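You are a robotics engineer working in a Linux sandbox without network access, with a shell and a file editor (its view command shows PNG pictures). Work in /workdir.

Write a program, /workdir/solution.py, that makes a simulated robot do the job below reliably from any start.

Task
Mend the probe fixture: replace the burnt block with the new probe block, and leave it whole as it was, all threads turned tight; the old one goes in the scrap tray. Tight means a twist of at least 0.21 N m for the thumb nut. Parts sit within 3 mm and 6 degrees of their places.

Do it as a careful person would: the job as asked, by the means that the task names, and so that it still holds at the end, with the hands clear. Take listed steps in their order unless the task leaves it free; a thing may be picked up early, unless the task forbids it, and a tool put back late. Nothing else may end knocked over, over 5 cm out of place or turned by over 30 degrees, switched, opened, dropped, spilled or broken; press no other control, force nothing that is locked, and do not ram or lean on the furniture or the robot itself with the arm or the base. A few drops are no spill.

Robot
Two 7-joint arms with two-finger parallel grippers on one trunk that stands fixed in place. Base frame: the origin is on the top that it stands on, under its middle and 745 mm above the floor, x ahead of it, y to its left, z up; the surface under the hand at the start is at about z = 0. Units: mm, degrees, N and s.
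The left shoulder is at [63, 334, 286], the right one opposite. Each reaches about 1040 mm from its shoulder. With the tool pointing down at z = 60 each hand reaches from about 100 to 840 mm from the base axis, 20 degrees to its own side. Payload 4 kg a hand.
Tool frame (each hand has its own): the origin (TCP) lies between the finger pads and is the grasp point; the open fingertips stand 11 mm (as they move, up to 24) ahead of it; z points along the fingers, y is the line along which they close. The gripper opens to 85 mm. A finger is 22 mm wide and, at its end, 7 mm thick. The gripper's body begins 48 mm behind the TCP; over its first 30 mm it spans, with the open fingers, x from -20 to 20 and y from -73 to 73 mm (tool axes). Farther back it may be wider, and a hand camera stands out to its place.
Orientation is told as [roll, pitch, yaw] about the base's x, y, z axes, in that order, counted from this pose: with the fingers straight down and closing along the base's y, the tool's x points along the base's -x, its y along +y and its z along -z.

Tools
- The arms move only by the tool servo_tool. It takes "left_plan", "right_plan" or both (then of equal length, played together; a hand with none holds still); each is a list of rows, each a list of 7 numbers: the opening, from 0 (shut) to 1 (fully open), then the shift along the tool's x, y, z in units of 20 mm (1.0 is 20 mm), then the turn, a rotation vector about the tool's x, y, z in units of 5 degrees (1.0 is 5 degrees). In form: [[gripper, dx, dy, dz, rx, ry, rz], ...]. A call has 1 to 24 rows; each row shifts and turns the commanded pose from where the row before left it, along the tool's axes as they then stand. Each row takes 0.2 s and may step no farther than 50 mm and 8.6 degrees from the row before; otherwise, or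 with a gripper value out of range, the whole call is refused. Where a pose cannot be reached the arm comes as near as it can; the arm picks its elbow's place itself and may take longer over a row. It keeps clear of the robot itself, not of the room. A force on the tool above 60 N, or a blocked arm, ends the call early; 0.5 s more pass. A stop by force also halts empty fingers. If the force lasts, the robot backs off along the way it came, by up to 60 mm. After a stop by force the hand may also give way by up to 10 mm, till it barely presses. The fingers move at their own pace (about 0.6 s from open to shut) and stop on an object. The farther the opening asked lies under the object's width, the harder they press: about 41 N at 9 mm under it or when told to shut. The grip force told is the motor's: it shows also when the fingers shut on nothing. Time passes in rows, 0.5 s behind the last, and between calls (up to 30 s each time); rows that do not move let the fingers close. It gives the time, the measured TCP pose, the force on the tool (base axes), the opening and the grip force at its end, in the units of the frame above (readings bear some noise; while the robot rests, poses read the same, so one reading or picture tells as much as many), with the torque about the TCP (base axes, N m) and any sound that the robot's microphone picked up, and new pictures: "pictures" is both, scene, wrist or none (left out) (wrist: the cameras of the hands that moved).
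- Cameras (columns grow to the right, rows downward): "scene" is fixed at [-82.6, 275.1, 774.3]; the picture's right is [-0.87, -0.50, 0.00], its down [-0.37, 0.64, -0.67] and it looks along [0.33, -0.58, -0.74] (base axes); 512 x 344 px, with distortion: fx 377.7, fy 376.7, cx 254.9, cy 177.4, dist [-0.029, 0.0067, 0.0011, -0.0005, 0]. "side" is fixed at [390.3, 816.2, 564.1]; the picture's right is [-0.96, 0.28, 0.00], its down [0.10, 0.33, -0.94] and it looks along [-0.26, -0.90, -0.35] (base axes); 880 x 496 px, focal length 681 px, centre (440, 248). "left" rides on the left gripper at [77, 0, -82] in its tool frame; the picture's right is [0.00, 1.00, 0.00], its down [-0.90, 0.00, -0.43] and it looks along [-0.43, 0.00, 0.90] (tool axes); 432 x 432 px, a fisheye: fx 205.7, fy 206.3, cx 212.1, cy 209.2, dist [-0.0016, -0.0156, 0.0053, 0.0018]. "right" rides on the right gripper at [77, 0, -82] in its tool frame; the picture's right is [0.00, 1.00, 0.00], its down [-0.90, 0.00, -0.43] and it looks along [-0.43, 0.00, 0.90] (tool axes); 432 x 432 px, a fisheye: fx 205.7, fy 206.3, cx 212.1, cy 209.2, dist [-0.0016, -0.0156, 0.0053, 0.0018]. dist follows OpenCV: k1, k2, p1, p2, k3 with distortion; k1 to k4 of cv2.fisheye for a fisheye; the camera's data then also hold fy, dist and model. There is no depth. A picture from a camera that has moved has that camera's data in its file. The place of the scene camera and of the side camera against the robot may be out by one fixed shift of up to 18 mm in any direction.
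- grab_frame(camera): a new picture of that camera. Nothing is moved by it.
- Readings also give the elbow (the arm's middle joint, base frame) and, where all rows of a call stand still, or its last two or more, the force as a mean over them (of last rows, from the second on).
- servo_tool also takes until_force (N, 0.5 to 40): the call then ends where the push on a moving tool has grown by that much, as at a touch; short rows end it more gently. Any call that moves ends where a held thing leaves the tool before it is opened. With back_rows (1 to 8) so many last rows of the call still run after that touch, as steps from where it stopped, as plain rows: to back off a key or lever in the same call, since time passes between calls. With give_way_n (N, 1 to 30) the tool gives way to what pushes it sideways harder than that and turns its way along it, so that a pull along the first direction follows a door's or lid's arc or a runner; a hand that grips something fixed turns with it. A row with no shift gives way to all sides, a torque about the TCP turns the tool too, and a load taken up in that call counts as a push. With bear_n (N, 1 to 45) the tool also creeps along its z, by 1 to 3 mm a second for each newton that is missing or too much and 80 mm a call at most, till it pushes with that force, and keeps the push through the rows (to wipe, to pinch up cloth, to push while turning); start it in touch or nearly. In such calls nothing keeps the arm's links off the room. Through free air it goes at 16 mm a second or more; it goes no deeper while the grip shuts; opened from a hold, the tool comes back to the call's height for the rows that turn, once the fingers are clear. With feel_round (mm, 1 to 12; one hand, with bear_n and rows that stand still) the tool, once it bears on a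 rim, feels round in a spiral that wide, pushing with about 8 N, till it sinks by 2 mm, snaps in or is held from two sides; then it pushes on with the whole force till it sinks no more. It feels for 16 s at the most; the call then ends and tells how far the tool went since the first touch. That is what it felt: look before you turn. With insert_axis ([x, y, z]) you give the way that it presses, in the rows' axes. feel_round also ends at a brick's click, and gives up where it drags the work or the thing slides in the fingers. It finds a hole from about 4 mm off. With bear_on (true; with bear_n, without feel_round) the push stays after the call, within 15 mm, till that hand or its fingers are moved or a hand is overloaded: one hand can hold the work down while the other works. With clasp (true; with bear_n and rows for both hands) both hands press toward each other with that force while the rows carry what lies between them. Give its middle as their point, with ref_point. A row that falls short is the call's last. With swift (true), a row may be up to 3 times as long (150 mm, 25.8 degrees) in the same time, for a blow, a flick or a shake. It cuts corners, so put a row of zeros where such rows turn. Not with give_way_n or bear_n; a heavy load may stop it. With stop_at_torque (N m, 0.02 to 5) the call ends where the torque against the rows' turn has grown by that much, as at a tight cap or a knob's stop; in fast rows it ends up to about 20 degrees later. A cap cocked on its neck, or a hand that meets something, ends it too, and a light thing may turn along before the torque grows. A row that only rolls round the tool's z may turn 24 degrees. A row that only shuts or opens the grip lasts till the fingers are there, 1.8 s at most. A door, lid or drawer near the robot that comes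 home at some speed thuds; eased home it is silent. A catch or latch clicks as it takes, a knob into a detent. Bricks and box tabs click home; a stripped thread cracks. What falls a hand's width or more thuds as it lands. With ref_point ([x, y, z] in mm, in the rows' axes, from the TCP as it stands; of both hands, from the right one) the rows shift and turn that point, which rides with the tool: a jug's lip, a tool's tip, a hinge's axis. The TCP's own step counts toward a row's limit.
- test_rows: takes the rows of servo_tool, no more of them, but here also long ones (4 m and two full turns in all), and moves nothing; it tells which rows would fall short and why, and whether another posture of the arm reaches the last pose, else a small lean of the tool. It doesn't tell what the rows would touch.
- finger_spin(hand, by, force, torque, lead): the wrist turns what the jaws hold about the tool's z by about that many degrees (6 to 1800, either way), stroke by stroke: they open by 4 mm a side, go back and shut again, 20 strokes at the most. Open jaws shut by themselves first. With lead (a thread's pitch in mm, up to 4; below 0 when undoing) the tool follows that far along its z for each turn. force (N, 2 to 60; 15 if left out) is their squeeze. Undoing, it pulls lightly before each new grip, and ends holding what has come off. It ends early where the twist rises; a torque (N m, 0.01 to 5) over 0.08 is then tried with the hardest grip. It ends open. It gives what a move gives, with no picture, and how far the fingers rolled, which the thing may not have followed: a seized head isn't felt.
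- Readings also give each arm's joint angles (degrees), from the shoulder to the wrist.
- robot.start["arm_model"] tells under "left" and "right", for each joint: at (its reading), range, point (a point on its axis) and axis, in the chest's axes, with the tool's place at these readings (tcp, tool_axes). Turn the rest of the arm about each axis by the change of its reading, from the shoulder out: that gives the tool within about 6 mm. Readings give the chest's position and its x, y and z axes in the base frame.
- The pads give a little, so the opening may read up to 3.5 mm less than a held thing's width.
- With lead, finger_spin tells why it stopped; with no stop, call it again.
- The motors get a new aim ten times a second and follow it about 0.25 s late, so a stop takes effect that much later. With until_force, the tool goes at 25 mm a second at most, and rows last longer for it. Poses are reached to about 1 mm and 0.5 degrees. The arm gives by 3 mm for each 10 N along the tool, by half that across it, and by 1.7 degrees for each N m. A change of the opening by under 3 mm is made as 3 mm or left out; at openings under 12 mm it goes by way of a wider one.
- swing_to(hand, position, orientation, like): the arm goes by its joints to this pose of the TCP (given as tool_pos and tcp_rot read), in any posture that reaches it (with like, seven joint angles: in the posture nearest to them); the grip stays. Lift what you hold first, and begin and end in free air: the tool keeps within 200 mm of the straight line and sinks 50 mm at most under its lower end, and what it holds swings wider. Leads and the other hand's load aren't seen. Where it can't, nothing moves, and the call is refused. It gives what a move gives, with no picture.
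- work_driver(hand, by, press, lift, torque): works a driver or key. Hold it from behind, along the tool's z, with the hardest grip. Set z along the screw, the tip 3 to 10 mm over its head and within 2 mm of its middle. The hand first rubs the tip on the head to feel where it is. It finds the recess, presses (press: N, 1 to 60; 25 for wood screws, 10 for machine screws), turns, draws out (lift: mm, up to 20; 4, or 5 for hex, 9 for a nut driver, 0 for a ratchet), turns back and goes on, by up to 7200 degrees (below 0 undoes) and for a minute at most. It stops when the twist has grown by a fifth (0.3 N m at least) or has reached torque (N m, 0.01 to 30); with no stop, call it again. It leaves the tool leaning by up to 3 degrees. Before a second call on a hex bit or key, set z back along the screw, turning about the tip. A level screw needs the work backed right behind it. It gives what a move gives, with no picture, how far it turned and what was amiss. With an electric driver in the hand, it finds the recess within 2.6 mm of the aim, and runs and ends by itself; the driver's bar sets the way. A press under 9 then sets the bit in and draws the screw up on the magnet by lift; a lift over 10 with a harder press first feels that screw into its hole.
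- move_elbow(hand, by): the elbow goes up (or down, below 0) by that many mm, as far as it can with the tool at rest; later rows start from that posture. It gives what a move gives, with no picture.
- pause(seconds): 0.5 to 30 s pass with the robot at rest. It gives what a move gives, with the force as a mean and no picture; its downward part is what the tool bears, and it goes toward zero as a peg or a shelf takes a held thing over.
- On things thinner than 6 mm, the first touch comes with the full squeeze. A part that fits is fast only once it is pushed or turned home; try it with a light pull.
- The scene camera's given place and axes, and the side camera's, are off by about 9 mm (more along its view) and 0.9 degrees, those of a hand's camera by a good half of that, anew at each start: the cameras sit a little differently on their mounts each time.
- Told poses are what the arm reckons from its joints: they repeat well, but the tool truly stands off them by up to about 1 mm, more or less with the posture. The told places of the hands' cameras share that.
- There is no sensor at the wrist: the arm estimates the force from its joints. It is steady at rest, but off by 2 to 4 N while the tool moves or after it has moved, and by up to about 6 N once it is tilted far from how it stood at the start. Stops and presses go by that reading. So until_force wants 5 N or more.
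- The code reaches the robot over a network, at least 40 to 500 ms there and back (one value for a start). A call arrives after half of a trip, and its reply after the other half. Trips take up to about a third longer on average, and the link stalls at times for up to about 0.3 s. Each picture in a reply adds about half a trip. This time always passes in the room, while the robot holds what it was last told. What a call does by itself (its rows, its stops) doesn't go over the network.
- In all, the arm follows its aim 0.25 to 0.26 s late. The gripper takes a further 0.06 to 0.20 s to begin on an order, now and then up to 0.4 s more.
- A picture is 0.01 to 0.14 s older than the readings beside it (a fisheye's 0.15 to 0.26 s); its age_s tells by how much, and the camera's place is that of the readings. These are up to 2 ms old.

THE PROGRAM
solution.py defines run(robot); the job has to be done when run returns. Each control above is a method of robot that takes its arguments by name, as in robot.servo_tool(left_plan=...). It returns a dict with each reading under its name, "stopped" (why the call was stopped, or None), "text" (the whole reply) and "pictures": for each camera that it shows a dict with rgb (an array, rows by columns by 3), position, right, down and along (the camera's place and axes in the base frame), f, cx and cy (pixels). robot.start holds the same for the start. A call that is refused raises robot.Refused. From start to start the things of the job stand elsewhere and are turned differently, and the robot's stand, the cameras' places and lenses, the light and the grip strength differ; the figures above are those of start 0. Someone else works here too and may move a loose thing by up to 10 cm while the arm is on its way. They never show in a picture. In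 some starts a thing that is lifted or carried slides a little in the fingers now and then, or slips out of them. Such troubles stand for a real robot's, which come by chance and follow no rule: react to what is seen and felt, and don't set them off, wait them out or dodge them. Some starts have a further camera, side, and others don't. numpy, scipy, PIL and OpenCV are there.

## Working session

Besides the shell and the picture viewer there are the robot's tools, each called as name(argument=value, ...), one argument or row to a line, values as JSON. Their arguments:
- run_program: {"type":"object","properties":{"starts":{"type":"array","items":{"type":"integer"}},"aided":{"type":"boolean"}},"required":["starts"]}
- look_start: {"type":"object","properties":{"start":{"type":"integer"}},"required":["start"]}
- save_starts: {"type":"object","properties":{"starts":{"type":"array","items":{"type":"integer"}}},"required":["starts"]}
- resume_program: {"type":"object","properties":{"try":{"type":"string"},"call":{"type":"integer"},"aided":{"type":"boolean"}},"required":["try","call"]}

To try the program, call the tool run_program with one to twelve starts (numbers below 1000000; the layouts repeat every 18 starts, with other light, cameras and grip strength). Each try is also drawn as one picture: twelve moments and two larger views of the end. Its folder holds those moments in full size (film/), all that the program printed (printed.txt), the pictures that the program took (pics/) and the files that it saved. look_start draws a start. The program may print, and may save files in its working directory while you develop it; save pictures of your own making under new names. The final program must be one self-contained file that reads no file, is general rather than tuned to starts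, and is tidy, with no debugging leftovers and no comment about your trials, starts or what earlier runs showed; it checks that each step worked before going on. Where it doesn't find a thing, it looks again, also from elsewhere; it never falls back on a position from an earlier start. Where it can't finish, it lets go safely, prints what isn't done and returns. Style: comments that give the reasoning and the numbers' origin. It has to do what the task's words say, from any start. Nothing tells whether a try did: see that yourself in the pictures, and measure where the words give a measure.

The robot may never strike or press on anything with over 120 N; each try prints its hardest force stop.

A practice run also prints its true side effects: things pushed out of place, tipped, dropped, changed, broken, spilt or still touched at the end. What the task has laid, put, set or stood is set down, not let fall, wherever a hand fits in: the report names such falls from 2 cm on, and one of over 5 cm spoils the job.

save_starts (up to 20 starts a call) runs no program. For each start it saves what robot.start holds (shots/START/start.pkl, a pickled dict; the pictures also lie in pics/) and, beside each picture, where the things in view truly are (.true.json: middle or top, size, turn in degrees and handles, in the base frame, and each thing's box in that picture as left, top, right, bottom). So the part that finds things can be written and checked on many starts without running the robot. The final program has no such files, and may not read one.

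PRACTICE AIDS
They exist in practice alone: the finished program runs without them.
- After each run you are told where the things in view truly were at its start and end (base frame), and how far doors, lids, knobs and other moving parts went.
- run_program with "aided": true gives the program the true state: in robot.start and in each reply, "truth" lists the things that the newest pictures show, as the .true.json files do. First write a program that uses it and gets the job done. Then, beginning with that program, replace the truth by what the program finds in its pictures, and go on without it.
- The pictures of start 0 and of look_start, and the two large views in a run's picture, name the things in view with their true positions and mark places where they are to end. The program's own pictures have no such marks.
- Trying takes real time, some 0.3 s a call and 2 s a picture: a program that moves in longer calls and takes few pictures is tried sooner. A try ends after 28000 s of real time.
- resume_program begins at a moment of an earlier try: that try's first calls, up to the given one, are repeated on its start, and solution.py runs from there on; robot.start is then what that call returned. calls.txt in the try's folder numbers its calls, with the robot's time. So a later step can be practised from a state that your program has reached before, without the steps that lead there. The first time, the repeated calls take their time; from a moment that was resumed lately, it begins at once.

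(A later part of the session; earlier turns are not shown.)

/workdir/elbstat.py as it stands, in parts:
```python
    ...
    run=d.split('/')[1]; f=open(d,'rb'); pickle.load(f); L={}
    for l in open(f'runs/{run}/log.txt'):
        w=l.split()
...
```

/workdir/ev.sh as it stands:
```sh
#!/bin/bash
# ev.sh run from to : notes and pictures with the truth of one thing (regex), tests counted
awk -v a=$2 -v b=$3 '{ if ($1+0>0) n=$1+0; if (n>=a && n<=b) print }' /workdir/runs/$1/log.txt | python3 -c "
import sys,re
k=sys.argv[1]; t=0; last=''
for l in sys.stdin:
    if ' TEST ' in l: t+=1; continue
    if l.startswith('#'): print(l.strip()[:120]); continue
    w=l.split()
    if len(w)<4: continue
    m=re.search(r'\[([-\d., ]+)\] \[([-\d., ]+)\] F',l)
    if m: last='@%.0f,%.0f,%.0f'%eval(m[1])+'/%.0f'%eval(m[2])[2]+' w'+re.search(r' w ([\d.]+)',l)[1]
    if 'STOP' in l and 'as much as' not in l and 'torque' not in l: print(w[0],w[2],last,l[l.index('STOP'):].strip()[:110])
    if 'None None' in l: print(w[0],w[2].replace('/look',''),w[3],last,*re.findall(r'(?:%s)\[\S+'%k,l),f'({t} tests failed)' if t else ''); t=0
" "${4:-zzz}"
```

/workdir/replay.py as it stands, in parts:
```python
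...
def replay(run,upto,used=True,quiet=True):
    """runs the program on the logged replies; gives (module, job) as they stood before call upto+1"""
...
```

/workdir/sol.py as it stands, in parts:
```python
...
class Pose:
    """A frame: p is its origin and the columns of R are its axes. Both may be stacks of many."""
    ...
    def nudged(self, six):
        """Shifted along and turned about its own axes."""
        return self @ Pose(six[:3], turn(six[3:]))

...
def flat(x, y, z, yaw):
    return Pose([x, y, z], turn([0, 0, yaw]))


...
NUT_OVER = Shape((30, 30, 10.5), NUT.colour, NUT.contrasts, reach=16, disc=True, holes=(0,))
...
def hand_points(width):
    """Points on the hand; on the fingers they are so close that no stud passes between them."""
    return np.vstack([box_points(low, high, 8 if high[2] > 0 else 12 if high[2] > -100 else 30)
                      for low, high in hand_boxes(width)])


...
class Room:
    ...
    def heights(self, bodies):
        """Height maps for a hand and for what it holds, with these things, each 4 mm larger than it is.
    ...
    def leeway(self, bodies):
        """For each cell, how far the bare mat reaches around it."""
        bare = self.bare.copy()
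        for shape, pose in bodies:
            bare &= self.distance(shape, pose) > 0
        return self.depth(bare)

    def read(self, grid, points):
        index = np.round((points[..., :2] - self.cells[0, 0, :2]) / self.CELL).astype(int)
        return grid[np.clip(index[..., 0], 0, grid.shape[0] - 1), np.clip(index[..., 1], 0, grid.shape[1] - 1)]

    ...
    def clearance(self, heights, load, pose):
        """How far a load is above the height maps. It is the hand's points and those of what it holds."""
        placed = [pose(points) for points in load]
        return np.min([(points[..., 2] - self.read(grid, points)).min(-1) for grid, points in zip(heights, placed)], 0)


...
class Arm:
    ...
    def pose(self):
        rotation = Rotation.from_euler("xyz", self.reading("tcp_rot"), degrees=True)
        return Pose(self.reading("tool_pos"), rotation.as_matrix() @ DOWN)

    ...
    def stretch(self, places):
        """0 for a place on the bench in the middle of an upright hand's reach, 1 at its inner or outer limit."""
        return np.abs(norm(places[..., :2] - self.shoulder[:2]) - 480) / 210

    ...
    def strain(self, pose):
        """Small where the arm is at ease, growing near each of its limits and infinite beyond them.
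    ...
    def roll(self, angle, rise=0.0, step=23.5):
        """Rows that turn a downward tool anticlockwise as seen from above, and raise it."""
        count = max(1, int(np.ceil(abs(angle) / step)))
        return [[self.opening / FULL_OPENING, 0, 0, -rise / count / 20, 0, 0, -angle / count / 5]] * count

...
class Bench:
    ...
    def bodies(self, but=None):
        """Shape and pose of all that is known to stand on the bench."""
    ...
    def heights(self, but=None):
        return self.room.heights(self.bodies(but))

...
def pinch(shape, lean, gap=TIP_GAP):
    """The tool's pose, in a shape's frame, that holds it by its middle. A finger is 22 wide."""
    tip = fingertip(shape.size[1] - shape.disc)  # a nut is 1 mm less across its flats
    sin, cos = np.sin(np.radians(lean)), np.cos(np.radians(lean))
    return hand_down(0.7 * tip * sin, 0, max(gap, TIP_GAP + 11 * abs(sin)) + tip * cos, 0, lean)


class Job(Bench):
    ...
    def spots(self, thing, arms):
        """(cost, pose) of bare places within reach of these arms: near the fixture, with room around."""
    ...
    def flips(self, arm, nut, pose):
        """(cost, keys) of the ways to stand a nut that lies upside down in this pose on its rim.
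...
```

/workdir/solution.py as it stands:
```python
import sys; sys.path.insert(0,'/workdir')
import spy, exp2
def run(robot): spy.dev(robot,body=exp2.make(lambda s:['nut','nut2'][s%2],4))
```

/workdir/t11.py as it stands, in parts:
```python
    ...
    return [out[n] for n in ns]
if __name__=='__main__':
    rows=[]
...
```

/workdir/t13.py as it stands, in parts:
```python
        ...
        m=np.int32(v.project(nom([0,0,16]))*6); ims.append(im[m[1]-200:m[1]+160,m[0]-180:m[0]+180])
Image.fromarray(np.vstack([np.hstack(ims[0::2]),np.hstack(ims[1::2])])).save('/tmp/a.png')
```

run_program(
  starts=[72,73,74,76,80,81,83,87],
  aided=true,
)

```text
start 72: the program ran to its end; ended at 432 s after 263 calls; force stops 0; side effects: none; picture: runs/034_start72/film.png
truly, at the start (base frame, mm): probe block middle [124.0, -62.0, 15.0], turned -50.0 degrees; guide plate middle [177.0, -265.0, 45.0], turned -90.0 degrees; thumb nut middle [177.0, -203.0, 58.0], turned -90.0 degrees; thumb nut middle [177.0, -327.0, 58.0], turned -90.0 degrees; burnt block middle [177.0, -265.0, 39.0], turned -90.0 degrees; scrap tray top [133.0, -581.0, 4.0], turned -98.0 degrees; leaflet middle [453.0, -293.0, 133.0], turned -104.0 degrees; small pin carton middle [537.0, -765.0, 50.0], turned -89.0 degrees; small probe carton middle [547.0, 155.0, 50.0], turned -86.0 degrees; scrap tray middle [133.0, -581.0, 20.0], turned -98.0 degrees
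truly, at the end (base frame, mm): probe block middle [124.0, -62.0, 15.0], turned -50.0 degrees; guide plate middle [177.0, -265.0, 45.0], turned -90.0 degrees; thumb nut middle [177.0, -203.0, 58.0], turned -90.0 degrees; thumb nut middle [241.0, -57.0, 8.0], turned 74.0 degrees; burnt block middle [177.0, -265.0, 39.0], turned -90.0 degrees; scrap tray top [133.0, -581.0, 4.0], turned -98.0 degrees; long red sleeve middle [165.0, 329.0, 20.0], turned -90.0 degrees; long red sleeve middle [165.0, 361.0, 20.0], turned -90.0 degrees; long red sleeve middle [129.0, 329.0, 20.0], turned -90.0 degrees; long red sleeve middle [129.0, 361.0, 20.0], turned -90.0 degrees; leaflet middle [385.0, 565.0, 133.0], turned -90.0 degrees; small probe carton middle [547.0, 155.0, 50.0], turned -86.0 degrees
nut [13, 39, 40, 67]
[109] The thumb nut is not where it was last seen.
sim 431.8 real 322 injected 0

start 73: the program ran to its end; ended at 300 s after 186 calls; force stops 0; side effects: none; picture: runs/034_start73/film.png
truly, at the start (base frame, mm): probe block middle [152.0, 46.0, 15.0], turned 51.0 degrees; guide plate middle [177.0, -265.0, 45.0], turned -90.0 degrees; thumb nut middle [177.0, -203.0, 58.0], turned -90.0 degrees; thumb nut middle [177.0, -327.0, 58.0], turned -90.0 degrees; burnt block middle [177.0, -265.0, 39.0], turned -90.0 degrees; scrap tray top [130.0, -573.0, 4.0], turned -62.0 degrees; leaflet middle [372.0, -309.0, 133.0], turned -81.0 degrees; small pin carton middle [537.0, -765.0, 50.0], turned -89.0 degrees; small probe carton middle [547.0, 155.0, 50.0], turned -86.0 degrees; scrap tray middle [130.0, -573.0, 20.0], turned -62.0 degrees
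truly, at the end (base frame, mm): probe block middle [152.0, 46.0, 15.0], turned 51.0 degrees; guide plate middle [177.0, -265.0, 45.0], turned -90.0 degrees; thumb nut middle [176.0, -115.0, 8.0], turned 78.0 degrees; thumb nut middle [177.0, -327.0, 58.0], turned -90.0 degrees; burnt block middle [177.0, -265.0, 39.0], turned -90.0 degrees; scrap tray top [130.0, -573.0, 4.0], turned -62.0 degrees; leaflet middle [385.0, 565.0, 133.0], turned -90.0 degrees; small probe carton middle [547.0, 155.0, 50.0], turned -86.0 degrees
nut2 [16, 38, 13, 12]

sim 299.6 real 188 injected 0

start 74: the program ran to its end; ended at 724 s after 397 calls; force stops 0; side effects: none; picture: runs/034_start74/film.png
truly, at the start (base frame, mm): probe block middle [154.0, 152.0, 15.0], turned -4.0 degrees; guide plate middle [177.0, -165.0, 45.0], turned -90.0 degrees; thumb nut middle [177.0, -103.0, 58.0], turned -90.0 degrees; thumb nut middle [177.0, -227.0, 58.0], turned -90.0 degrees; burnt block middle [177.0, -165.0, 39.0], turned -90.0 degrees; scrap tray top [226.0, -447.0, 4.0], turned -59.0 degrees; small pin carton middle [537.0, -665.0, 50.0], turned -89.0 degrees; leaflet middle [470.0, -124.0, 133.0], turned -94.0 degrees; scrap tray middle [226.0, -447.0, 20.0], turned -59.0 degrees; small probe carton middle [547.0, 255.0, 50.0], turned -86.0 degrees
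truly, at the end (base frame, mm): probe block middle [154.0, 152.0, 15.0], turned -4.0 degrees; guide plate middle [177.0, -165.0, 45.0], turned -90.0 degrees; thumb nut middle [177.0, -103.0, 58.0], turned -90.0 degrees; thumb nut middle [208.0, -9.0, 8.0], turned 162.0 degrees; burnt block middle [177.0, -165.0, 39.0], turned -90.0 degrees; scrap tray top [226.0, -447.0, 4.0], turned -59.0 degrees; long red sleeve middle [165.0, 429.0, 20.0], turned -90.0 degrees; long red sleeve middle [165.0, 461.0, 20.0], turned -90.0 degrees; long red sleeve middle [129.0, 429.0, 20.0], turned -90.0 degrees; small probe carton middle [547.0, 255.0, 50.0], turned -86.0 degrees; long red sleeve middle [129.0, 461.0, 20.0], turned -90.0 degrees
nut [16, 16, 89, 64]
[91] The thumb nut is not where it was last seen.
sim 724.4 real 566 injected 0

start 76: the program ran to its end; ended at 776 s after 495 calls; force stops 0; side effects: none; picture: runs/034_start76/film.png
truly, at the start (base frame, mm): probe block middle [250.0, 361.0, 15.0], turned -3.0 degrees; guide plate middle [177.0, 135.0, 45.0], turned -90.0 degrees; thumb nut middle [177.0, 197.0, 58.0], turned -90.0 degrees; thumb nut middle [177.0, 73.0, 58.0], turned -90.0 degrees; burnt block middle [177.0, 135.0, 39.0], turned -90.0 degrees; scrap tray top [118.0, -132.0, 4.0], turned -93.0 degrees; small probe carton middle [547.0, 555.0, 50.0], turned -86.0 degrees; leaflet middle [467.0, 78.0, 133.0], turned -102.0 degrees
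truly, at the end (base frame, mm): probe block middle [250.0, 361.0, 15.0], turned -3.0 degrees; guide plate middle [177.0, 135.0, 45.0], turned -90.0 degrees; thumb nut middle [177.0, 197.0, 58.0], turned -90.0 degrees; thumb nut middle [297.0, 29.0, 8.0], turned 144.0 degrees; burnt block middle [177.0, 135.0, 39.0], turned -90.0 degrees; scrap tray top [118.0, -132.0, 4.0], turned -93.0 degrees; leaflet middle [467.0, 78.0, 133.0], turned -102.0 degrees
nut [225, 16, 16, 16]
[89] thumb nut: no hand can get at the thumb nut.
[128] thumb nut: no hand can get at the thumb nut.
[204] thumb nut: no hand can get at the thumb nut.
sim 775.7 real 562 injected 0

start 80: the program ran to its end; ended at 609 s after 272 calls; force stops 0; side effects: none; picture: runs/034_start80/film.png
truly, at the start (base frame, mm): probe block middle [46.0, 114.0, 15.0], turned -166.0 degrees; guide plate middle [177.0, -65.0, 45.0], turned -90.0 degrees; thumb nut middle [177.0, -3.0, 58.0], turned -90.0 degrees; thumb nut middle [177.0, -127.0, 58.0], turned -90.0 degrees; burnt block middle [177.0, -65.0, 39.0], turned -90.0 degrees; scrap tray top [197.0, -371.0, 4.0], turned -95.0 degrees; leaflet middle [372.0, 11.0, 133.0], turned -73.0 degrees; small pin carton middle [537.0, -565.0, 50.0], turned -89.0 degrees; scrap tray middle [197.0, -371.0, 20.0], turned -95.0 degrees
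truly, at the end (base frame, mm): probe block middle [46.0, 114.0, 15.0], turned -166.0 degrees; guide plate middle [177.0, -65.0, 45.0], turned -90.0 degrees; thumb nut middle [177.0, -3.0, 58.0], turned -90.0 degrees; thumb nut middle [320.0, -279.0, 8.0], turned 10.0 degrees; burnt block middle [177.0, -65.0, 39.0], turned -90.0 degrees; scrap tray top [197.0, -373.0, 4.0], turned -94.0 degrees; small probe carton middle [547.0, 355.0, 50.0], turned -86.0 degrees; leaflet middle [372.0, 11.0, 133.0], turned -73.0 degrees
nut [20, 20, 27, 'loop']

sim 608.8 real 544 injected 0

start 81: the program ran to its end; ended at 882 s after 527 calls; force stops 0; side effects: none; picture: runs/034_start81/film.png
truly, at the start (base frame, mm): probe block middle [73.0, 166.0, 15.0], turned 47.0 degrees; guide plate middle [127.0, -15.0, 45.0], turned -90.0 degrees; thumb nut middle [127.0, 47.0, 58.0], turned -90.0 degrees; thumb nut middle [127.0, -77.0, 58.0], turned -90.0 degrees; burnt block middle [127.0, -15.0, 39.0], turned -90.0 degrees; scrap tray top [212.0, -315.0, 4.0], turned -103.0 degrees; leaflet middle [346.0, 55.0, 133.0], turned -103.0 degrees; scrap tray middle [212.0, -315.0, 20.0], turned -103.0 degrees; small probe carton middle [497.0, 405.0, 50.0], turned -86.0 degrees; small pin carton middle [487.0, -515.0, 50.0], turned -89.0 degrees
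truly, at the end (base frame, mm): probe block middle [124.0, 221.0, 15.0], turned 47.0 degrees; guide plate middle [127.0, -15.0, 45.0], turned -90.0 degrees; thumb nut middle [176.0, 150.0, 8.0], turned 75.0 degrees; thumb nut middle [127.0, -77.0, 58.0], turned -90.0 degrees; burnt block middle [127.0, -15.0, 39.0], turned -90.0 degrees; scrap tray top [212.0, -315.0, 4.0], turned -103.0 degrees; scrap tray middle [212.0, -315.0, 20.0], turned -103.0 degrees; small pin carton middle [487.0, -515.0, 50.0], turned -89.0 degrees
nut2 [404, 15, 'loop']
[287] thumb nut: no hand can get at the thumb nut.
sim 882.5 real 733 injected 0

start 83: the program ran to its end; ended at 577 s after 318 calls; force stops 0; side effects: none; picture: runs/034_start83/film.png
truly, at the start (base frame, mm): probe block middle [289.0, 281.0, 15.0], turned -77.0 degrees; guide plate middle [177.0, 135.0, 45.0], turned -90.0 degrees; thumb nut middle [177.0, 197.0, 58.0], turned -90.0 degrees; thumb nut middle [177.0, 73.0, 58.0], turned -90.0 degrees; burnt block middle [177.0, 135.0, 39.0], turned -90.0 degrees; scrap tray top [212.0, -124.0, 4.0], turned -54.0 degrees; small probe carton middle [547.0, 555.0, 50.0], turned -86.0 degrees; leaflet middle [460.0, 163.0, 133.0], turned -85.0 degrees; scrap tray middle [212.0, -124.0, 20.0], turned -54.0 degrees; long red sleeve middle [165.0, 729.0, 20.0], turned -90.0 degrees
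truly, at the end (base frame, mm): probe block middle [289.0, 281.0, 15.0], turned -77.0 degrees; guide plate middle [177.0, 135.0, 45.0], turned -90.0 degrees; thumb nut middle [273.0, -8.0, 8.0], turned -13.0 degrees; thumb nut middle [177.0, 73.0, 58.0], turned -90.0 degrees; burnt block middle [177.0, 135.0, 39.0], turned -90.0 degrees; scrap tray top [212.0, -124.0, 4.0], turned -54.0 degrees; scrap tray middle [212.0, -124.0, 20.0], turned -54.0 degrees; leaflet middle [460.0, 163.0, 133.0], turned -85.0 degrees
nut2 [77, 45, 19, 45]

sim 576.8 real 369 injected 0

start 87: the program ran to its end; ended at 408 s after 284 calls; force stops 0; side effects: none; picture: runs/034_start87/film.png
truly, at the start (base frame, mm): probe block middle [225.0, 391.0, 15.0], turned -62.0 degrees; guide plate middle [177.0, 135.0, 45.0], turned -90.0 degrees; thumb nut middle [177.0, 197.0, 58.0], turned -90.0 degrees; thumb nut middle [177.0, 73.0, 58.0], turned -90.0 degrees; burnt block middle [177.0, 135.0, 39.0], turned -90.0 degrees; scrap tray top [182.0, -114.0, 4.0], turned -68.0 degrees; small probe carton middle [547.0, 555.0, 50.0], turned -86.0 degrees; leaflet middle [470.0, 173.0, 133.0], turned -84.0 degrees; long red sleeve middle [165.0, 729.0, 20.0], turned -90.0 degrees; long red sleeve middle [165.0, 761.0, 20.0], turned -90.0 degrees; leaflet middle [385.0, 965.0, 133.0], turned -90.0 degrees; long red sleeve middle [129.0, 729.0, 20.0], turned -90.0 degrees; long red sleeve middle [129.0, 761.0, 20.0], turned -90.0 degrees; scrap tray middle [182.0, -114.0, 20.0], turned -68.0 degrees
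truly, at the end (base frame, mm): probe block middle [225.0, 391.0, 15.0], turned -62.0 degrees; guide plate middle [177.0, 135.0, 45.0], turned -90.0 degrees; thumb nut middle [290.0, 137.0, 8.0], turned -133.0 degrees; thumb nut middle [177.0, 73.0, 58.0], turned -90.0 degrees; burnt block middle [177.0, 135.0, 39.0], turned -90.0 degrees; scrap tray top [182.0, -114.0, 4.0], turned -68.0 degrees; scrap tray middle [182.0, -114.0, 20.0], turned -68.0 degrees; leaflet middle [470.0, 173.0, 133.0], turned -84.0 degrees
nut2 [43, 40, 47, 41]

sim 408.3 real 261 injected 0
```

```bash
cd /workdir; cp final.py solution.py; cat sm.sh; grep -n "DROP" runs/034_start80/log.txt runs/034_start81/log.txt runs/034_start76/log.txt | cut -c1-100; for s in 80 81; do echo == $s; awk '/DROP/{n++} n>=(('$s'==80)?3:2)' runs/034_start$s/log.txt | grep -v "^#. \(fix\|depth\|flipped\|between\|grip\|remeasure\)" | awk '/let_go|pick\/grip|stand_up\/grip|shove|##|TEST|#\./' | sed 's/, /,/g' | cut -c1-150 | head -42; done
```

```text
#!/bin/bash
# sm.sh run from to thing : one line per examination / action
./ev.sh $1 $2 $3 "$4" | python3 -c "
import sys,re
last=''
for l in sys.stdin:
    l=l.rstrip()
    if re.match(r'#\. (depth|faces|fixture|between|flipped|grip)',l): continue
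    if 'search/watch' in l and 'STOP' not in l: last=l; continue
    if l.startswith('#. locate') and last:
        w=last.split(); print(w[0],w[2],' '.join(w[5:])[:70],'=>',l[10:].replace('burnt block','').replace('probe block','').replace('guide plate','')); last=''; continue
    print(re.sub(' +',' ',l)[:140])
"
runs/034_start80/log.txt:70:#. DROP 0 [ 201. -203.   53.]
runs/034_start80/log.txt:98:#. DROP 1 [ 186. -190.   60.]
runs/034_start80/log.txt:126:#. DROP 2 [ 183. -157.   96.]
runs/034_start81/log.txt:70:#. DROP 0 [124.  -6. 135.]
runs/034_start81/log.txt:358:#. DROP 1 [127.  49. 105.]
runs/034_start76/log.txt:71:#. DROP 0 [194.  81. 102.]
runs/034_start76/log.txt:241:#. DROP 1 [205.  54. 101.]
runs/034_start76/log.txt:354:#. DROP 2 [209.  93. 100.]
runs/034_start76/log.txt:454:#. DROP 3 [196.  62. 102.]
== 80
#. DROP 2 [ 183. -157.   96.]
138 search/watch/route/way/obstacle TEST left hand would fall short: row 1,2 (row 1: the arm would meet the other arm; short by 35.0 mm and 59.0 degre
139 search/watch/route/way/obstacle TEST left hand would fall short: row 1,2,3 (row 1: the arm would meet the other arm; short by 35.0 mm and 59.0 deg
140 search/watch/route/way/obstacle TEST left hand would fall short: row 1,2,3 (row 1: the arm would meet the other arm; short by 35.0 mm and 54.0 deg
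141 search/watch/route/way/obstacle TEST left hand would fall short: row 1,2,3 (row 1: the arm would meet the other arm; short by 35.0 mm and 59.0 deg
142 search/watch/route/way/obstacle TEST left hand would fall short: row 1,2,3 (row 1: the arm would meet the other arm; short by 35.0 mm and 54.0 deg
143 search/watch/route/way/obstacle TEST left hand would fall short: row 1,2,3 (row 1: the arm would meet the other arm; short by 26.0 mm and 59.0 deg
144 search/watch/route/way/obstacle TEST left hand would fall short: row 1,2,3 (row 1: the arm would meet the other arm; short by 26.0 mm and 53.0 deg
145 search/watch/route/way/obstacle TEST left hand would fall short: row 1,2,3 (row 1: the arm would meet the other arm; short by 17.0 mm and 58.0 deg
146 search/watch/route/way/obstacle TEST left hand would fall short: row 1 (row 1: the arm would meet the other arm; short by 163.0 mm and 90.0 degree
147 search/watch/route/way/obstacle TEST left hand would fall short: row 1 (row 1: the arm would meet the other arm; short by 163.0 mm and 90.0 degree
148 search/watch/route/way/obstacle TEST left hand would fall short: row 1,2 (row 1: the arm would meet the other arm; short by 155.0 mm and 89.0 degr
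149 search/watch/route/way/obstacle TEST left hand would fall short: row 1,2,3 (row 1: the arm would meet the other arm; short by 81.0 mm and 48.0 deg
150 search/watch/route/way/obstacle TEST left hand would fall short: row 1,2 (row 1: the arm would meet the other arm; short by 126.0 mm and 87.0 degr
151 search/watch/route/way/obstacle TEST left hand would fall short: row 1,2,3 (row 1: the arm would meet the other arm; short by 78.0 mm and 48.0 deg
152 search/watch/route/way/obstacle TEST left hand would fall short: row 1,2 (row 1: the arm would meet the other arm; short by 163.0 mm and 13.0 degr
153 search/watch/route/way/obstacle TEST left hand would fall short: row 1,2,3 (row 1: the arm would meet the other arm; short by 63.0 mm and 47.0 deg
#. locate [ 167.4 -249.5    3.2] 15 0.71 0.98 0.0
#. fitted [(0.48,-7,1),(0.43,-7,2),(1.0,-2,2),(1.0,-2,2)]
## The thumb nut is on the mat.
#. review scrap tray [ 197. -368.    0.] [ 198. -373.    0.]
168 324.4 pick/grip l 2  [170.0,-248.9,26.5] [0.1,-0.1,90.1] F [-0.8,0.4,1.6] Tz 0.31 w 29.4  
170 set_aside/carry/way/obstacle TEST left hand would fall short: row 2,3 (row 2: the arm would meet the robot's body; short by 36.0 mm and 28.0 degre
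171 set_aside/carry/way/obstacle TEST left hand would fall short: row 2,3,4 (row 2: the arm would meet the robot's body; short by 36.0 mm and 28.0 deg
172 set_aside/carry/way/obstacle TEST left hand would fall short: row 2,3,4 (row 2: the arm would meet the robot's body; short by 39.0 mm and 22.0 deg
178 352.1 set_aside/let_go/grip l 2  [31.3,-183.8,26.3] [-0.2,0.2,59.8] F [-0.9,-0.1,0.3] Tz 0.26 w 51.5  
181 pick/stand_up/route/way/obstacle TEST left hand would fall short: row 5,6 (row 5: the arm would meet the robot's body; short by 0.0 mm and 38.0 de
189 377.4 pick/grip l 2  [31.8,-184.7,26.1] [0.1,0.0,60.1] F [-1.5,2.9,1.3] Tz 0.33 w 29.4  
196 403.0 set_aside/let_go/grip l 2  [207.2,-216.3,25.6] [0.0,0.1,90.0] F [-2.8,-1.1,1.9] Tz 0.3 w 51.5  
199 pick/stand_up/route/way/obstacle TEST left hand would fall short: row 6,7 (row 6: the arm would meet the robot's body; short by 0.0 mm and 48.0 de
207 429.0 pick/grip l 2  [208.2,-215.7,26.3] [0.1,-0.1,90.0] F [-2.2,0.1,0.5] Tz 0.2 w 29.4  
214 452.3 set_aside/let_go/grip l 2  [238.9,-217.2,26.2] [0.1,-0.1,90.0] F [-2.3,1.3,-0.8] Tz 0.25 w 51.5  
217 pick/stand_up/route/way/obstacle TEST left hand would fall short: row 2,3,4,5,6 (row 2: the arm would meet the robot's body; short by 2.0 mm and 4
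225 477.2 pick/grip l 2  [239.5,-216.5,25.7] [-0.1,-0.1,120.0] F [-2.0,0.9,-0.2] Tz 0.12 w 29.4  
232 501.3 set_aside/let_go/grip l 2  [62.3,-120.1,25.6] [-0.2,0.1,90.0] F [-2.1,0.7,0.9] Tz 0.24 w 51.5  
242 524.7 pick/grip l 2  [62.6,-121.0,25.6] [0.2,-0.2,90.0] F [-1.5,0.8,1.6] Tz 0.25 w 29.4  
249 548.2 set_aside/let_go/grip l 2  [96.0,-217.0,25.6] [0.0,-0.1,180.0] F [-1.9,-0.6,0.6] Tz 0.16 w 36.8  
259 572.0 pick/grip l 2  [97.2,-216.3,26.3] [0.0,-0.1,180.0] F [-3.2,0.5,-0.9] Tz 0.27 w 29.4  
266 597.1 set_aside/let_go/grip l 2  [319.5,-280.8,26.3] [-0.2,0.1,90.1] F [-2.2,1.9,-0.1] Tz 0.28 w 36.8  
== 81
#. DROP 1 [127.  49. 105.]
#. locate [ 76.8 103.7   0.2] 1 0.74 0.62 0.08
#. fitted [(0.48,-7,3),(0.48,-7,3),(0.95,-2,2),(0.93,-2,2)]
## The thumb nut is on the mat.
#. review probe block [ 74. 167.   0.] [124. 221.   0.]
417 623.2 pick/grip r 2  [76.3,106.5,25.7] [0.2,0.0,-53.4] F [1.1,-0.8,0.7] Tz -0.07 w 29.1  
424 643.6 set_aside/let_go/grip r 2  [175.6,152.8,25.8] [0.1,-0.1,-60.0] F [0.7,-0.6,1.1] Tz -0.12 w 52.5  
434 664.2 pick/grip r 2  [175.8,152.6,26.0] [-0.1,0.0,-90.0] F [0.7,0.0,1.9] Tz 0.02 w 29.1  
441 683.5 set_aside/let_go/grip r 2  [224.4,216.6,26.3] [-0.1,0.0,-90.0] F [0.3,0.5,-1.5] Tz 0.15 w 52.5  
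451 703.8 pick/grip r 2  [224.4,215.4,26.6] [-0.2,-0.1,-60.1] F [1.3,0.8,1.6] Tz -0.21 w 29.1  
458 725.1 set_aside/let_go/grip r 2  [0.3,167.1,26.2] [-0.2,0.0,-30.0] F [1.4,-0.9,0.0] Tz -0.13 w 52.5  
468 745.2 pick/grip r 2  [0.5,167.5,26.2] [0.0,0.2,-90.1] F [-0.8,1.3,1.9] Tz -0.03 w 29.1  
475 767.2 set_aside/let_go/grip r 2  [224.0,312.5,30.1] [0.0,0.2,-120.0] F [-0.2,-0.1,1.1] Tz -0.05 w 52.5  
485 787.3 pick/grip r 2  [223.9,311.7,26.8] [0.1,0.0,-89.8] F [1.6,-0.5,3.9] Tz 0.22 w 28.8  
500 822.7 set_aside/let_go/grip r 2  [433.4,-312.9,25.3] [0.0,0.0,-179.8] F [-1.4,-1.5,1.1] Tz -0.08 w 36.3  
510 843.1 pick/grip r 2  [433.5,-312.4,26.2] [0.0,0.0,179.7] F [1.5,0.3,0.2] Tz -0.01 w 28.8  
520 874.3 set_aside/let_go/grip r 2  [176.5,152.2,29.1] [-0.2,-0.1,-120.0] F [-0.4,-0.3,0.2] Tz 0.0 w 52.5  
```

```bash
cd /workdir; cat > flipmap.py <<'E'
import sys,pickle,numpy as np,time
from replay import replay
from PIL import Image
def state(run):
    L=open(f'runs/{run}/log.txt').read().split('\n')
    n=next(int(l.split()[0]) for l in L if 'unscrew' in l)
    m,j=replay(run,n-3,used=False); return m,j
if __name__=='__main__':
  ims=[]
  for run in sys.argv[1:]:
    m,j=state(run); nut=j.nuts[0]; nut.shape=m.NUT_OVER
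    lee=j.room.leeway(j.bodies()); H=j.heights()[1]
    im=np.dstack([np.clip(H,0,255)]*3).astype(np.uint8); im[H==0]=(0,70,0)
    t=time.time(); cnt=[0,0]
    for a in range(0,H.shape[0],6):
      for b in range(0,H.shape[1],6):
        p=j.room.cells[a,b]
        if lee[a,b]>27:
          for k,arm in enumerate(j.arms):
            if arm.stretch(p)<1:
              w=j.flips(arm,nut,m.flat(*p,0)); cnt[k]+=bool(w)
              im[a-2:a+2,b-2+2*k:b+2*k]=((255,60,60),(60,160,255))[k] if w else (0,120,0)
    print(run,cnt,round(time.time()-t))
    im=im[::-1,::-1]; ims.append(im[30:,60:440])
  Image.fromarray(np.vstack(ims)).resize((380*3,ims[0].shape[0]*len(ims)*3),0).save('/tmp/a.png')
E
python flipmap.py 034_start80 034_start81
```

```text
034_start80 [13, 15] 32
diverged (29, 'servo_tool')
034_start81 [17, 12] 31
```

View /tmp/a.png

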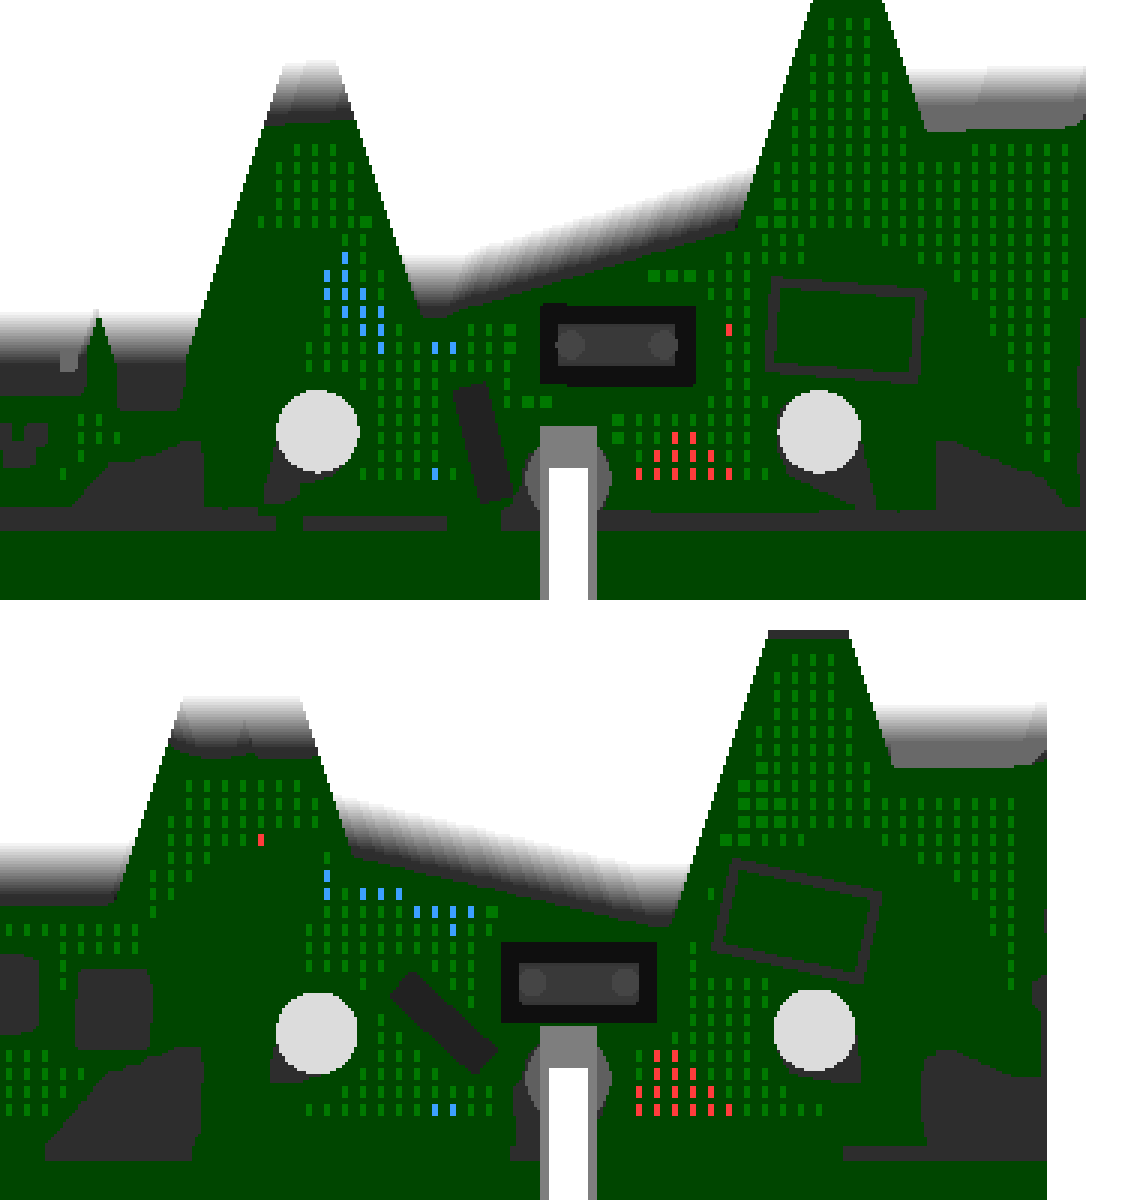

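```bash
cd /workdir; cat > states.py <<'E'
# caches room map and things of each layout, after the survey and before the first nut goes back on
import sys,pickle,glob,os,numpy as np
from replay import replay
def dump(m,j):
    return dict(room={k:v for k,v in vars(j.room).items()},fixture=(j.fixture.p,j.fixture.R),
      things=[(t.place,None if t.pose is None else (t.pose.p,t.pose.R)) for t in j.things],walls=[a.wall for a in j.arms],readings={k:v for k,v in j.link.readings.items() if k!='pictures'})
def load(name,m):
    d=pickle.load(open(f'/tmp/states/{name}.pkl','rb'))
    class R: start=d['readings']
    j=m.Job(R); vars(j.room).update(d['room']); j.fixture=m.Pose(*d['fixture'])
    for t,(pl,po) in zip(j.things,d['things']): t.place,t.pose=pl,po and m.Pose(*po)
    for a,w in zip(j.arms,d['walls']): a.wall=w; a.calibrated=True
    return j
if __name__=='__main__':
    run=sys.argv[1]; os.makedirs('/tmp/states',exist_ok=True)
    L=open(f'runs/{run}/log.txt').read().split('\n'); lay=int(run.split('start')[1])%18
    for tag,key in (('a','unscrew'),('b','screw_on')):
        n=next(int(l.split()[0]) for l in L if key in l)
        m,j=replay(run,n-3); pickle.dump(dump(m,j),open(f'/tmp/states/{lay:02d}{tag}.pkl','wb'))
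E
python - <<'E' > /tmp/list.txt
import glob
seen={}
for d in sorted(glob.glob('/workdir/runs/03[12]_*')): seen[int(d.split('start')[1])%18]=d.split('/')[-1]
print('\n'.join(seen.values()))
E
wc -l /tmp/list.txt; time (cat /tmp/list.txt | xargs -P2 -n1 python states.py); ls /tmp/states | tr '\n' ' '
```

```text
18 /tmp/list.txt
00a.pkl 00b.pkl 01a.pkl 01b.pkl 02a.pkl 02b.pkl 03a.pkl 03b.pkl 04a.pkl 04b.pkl 05a.pkl 05b.pkl 06a.pkl 06b.pkl 07a.pkl 07b.pkl 08a.pkl 08b.pkl 09a.pkl 09b.pkl 10a.pkl 10b.pkl 11a.pkl 11b.pkl 12a.pkl 12b.pkl 13a.pkl 13b.pkl 14a.pkl 14b.pkl 15a.pkl 15b.pkl 16a.pkl 16b.pkl 17a.pkl 17b.pkl 
real	4m46.486s
user	9m18.804s
sys	0m5.760s
```

```bash
cd /workdir; cat > flipstat.py <<'E'
import sys,glob,numpy as np,sol
from sol import *
from states import load
def feas(j,arm,spots,lean,rise=0,gap=0,spin=0):
    H=j.heights(but=j.nuts[0])[1].copy(); H[j.room.robot>200]=700
    yaws=np.arange(0,360,15); g=[flat(0,0,rise,y)@pinch(NUT_OVER,lean).nudged([0,0,0,0,0,spin]) for y in yaws]
    P=Pose((spots[:,None]+np.array([a.p for a in g])).reshape(-1,3),np.tile([a.R for a in g],(len(spots),1,1)))
    ok=arm.strain(P)<4; idx=np.flatnonzero(ok); pts=hand_points(40)[::3]
    for c in np.array_split(idx,len(idx)//2000+1):
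        if len(c): ok[c]=j.room.clearance([H],[pts],Pose(P.p[c],P.R[c]))>gap
    return ok.reshape(len(spots),-1)
for f in sorted(glob.glob('/tmp/states/*a.pkl'))+sorted(glob.glob('/tmp/states/0[289]b.pkl')):
    j=load(f[-7:-4],sol); lee=j.room.leeway(j.bodies(but=j.nuts[0]))[::6,::6]; spots=j.room.cells[::6,::6][lee>27]; out=[]
    for arm in j.arms:
        s=spots[arm.stretch(spots)<1]
        F={l:feas(j,arm,s,l) for l in (-48,-44,32,36,44)}
        opp=lambda a: np.roll(a,12,1)
        R0=F[-44]&opp(F[44]); R1=F[-48]&opp(F[32]); P=F[-48]&F[32]
        out.append(' '.join(f'{k}{int(v.any(1).sum()):3d}' for k,v in dict(R44=R0,R32=R1,P=P,m48=F[-48],m44=F[-44],p32=F[32],p36=F[36],p44=F[44]).items()))
    print(f[-7:-4],' | '.join(out),flush=True)
E
time python flipstat.py
```

```text
00a R44169 R32179 P 60 m48181 m44187 p32210 p36197 p44171 | R44443 R32429 P106 m48439 m44451 p32477 p36473 p44458
01a R44128 R32118 P 28 m48124 m44136 p32168 p36160 p44136 | R44341 R32322 P 56 m48327 m44353 p32405 p36399 p44371
02a R44126 R32127 P 34 m48129 m44136 p32209 p36183 p44151 | R44246 R32221 P 49 m48229 m44288 p32365 p36342 p44270
03a R44116 R32117 P 27 m48118 m44123 p32144 p36130 p44117 | R44445 R32432 P 92 m48438 m44450 p32484 p36479 p44470
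04a R44236 R32227 P 79 m48240 m44256 p32313 p36306 p44260 | R44 56 R32 53 P  0 m48 69 m44 77 p32128 p36116 p44 81
05a R44 95 R32 97 P  4 m48101 m44115 p32159 p36147 p44106 | R44297 R32292 P 55 m48297 m44309 p32345 p36339 p44311
06a R44120 R32116 P 12 m48120 m44137 p32191 p36175 p44138 | R44411 R32392 P 92 m48398 m44420 p32441 p36437 p44428
07a R44155 R32153 P 43 m48160 m44163 p32181 p36177 p44162 | R44409 R32398 P 82 m48410 m44416 p32442 p36443 p44427
08a R44 32 R32 28 P  0 m48 30 m44 42 p32 97 p36 80 p44 37 | R44 24 R32  7 P  1 m48 29 m44 31 p32 79 p36 67 p44 33
09a R44 23 R32 14 P  0 m48 28 m44 32 p32 56 p36 49 p44 28 | R44  5 R32  0 P  0 m48  5 m44 10 p32 47 p36 26 p44 11
10a R44154 R32154 P 22 m48155 m44171 p32198 p36186 p44161 | R44387 R32372 P 77 m48380 m44391 p32420 p36414 p44404
11a R44200 R32184 P 27 m48189 m44222 p32292 p36273 p44226 | R44 64 R32 60 P  1 m48 74 m44 87 p32110 p36102 p44 68
12a R44164 R32172 P 51 m48175 m44182 p32210 p36201 p44170 | R44459 R32448 P114 m48453 m44470 p32492 p36488 p44479
13a R44173 R32167 P 49 m48169 m44180 p32215 p36201 p44174 | R44443 R32437 P123 m48443 m44462 p32482 p36477 p44467
14a R44238 R32207 P 42 m48214 m44252 p32297 p36293 p44260 | R44 78 R32 70 P  3 m48 83 m44 89 p32123 p36117 p44 92
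15a R44223 R32207 P 35 m48215 m44252 p32309 p36303 p44249 | R44113 R32105 P  7 m48124 m44127 p32168 p36155 p44121
16a R44155 R32145 P 35 m48153 m44163 p32186 p36178 p44161 | R44380 R32369 P 70 m48380 m44385 p32414 p36409 p44398
17a R44162 R32159 P 33 m48168 m44176 p32207 p36193 p44167 | R44408 R32395 P 87 m48405 m44415 p32456 p36450 p44430
02b R44125 R32124 P 40 m48126 m44136 p32214 p36184 p44149 | R44314 R32288 P 85 m48294 m44345 p32402 p36389 p44331
08b R44 28 R32 26 P  0 m48 28 m44 36 p32 93 p36 76 p44 35 | R44 46 R32 22 P  1 m48 47 m44 54 p32115 p36105 p44 68
09b R44 20 R32  9 P  0 m48 22 m44 22 p32 45 p36 35 p44 23 | R44 47 R32 35 P  0 m48 43 m44 50 p32104 p36 91 p44 62
real	0m28.488s
user	0m26.391s
sys	0m2.162s
```

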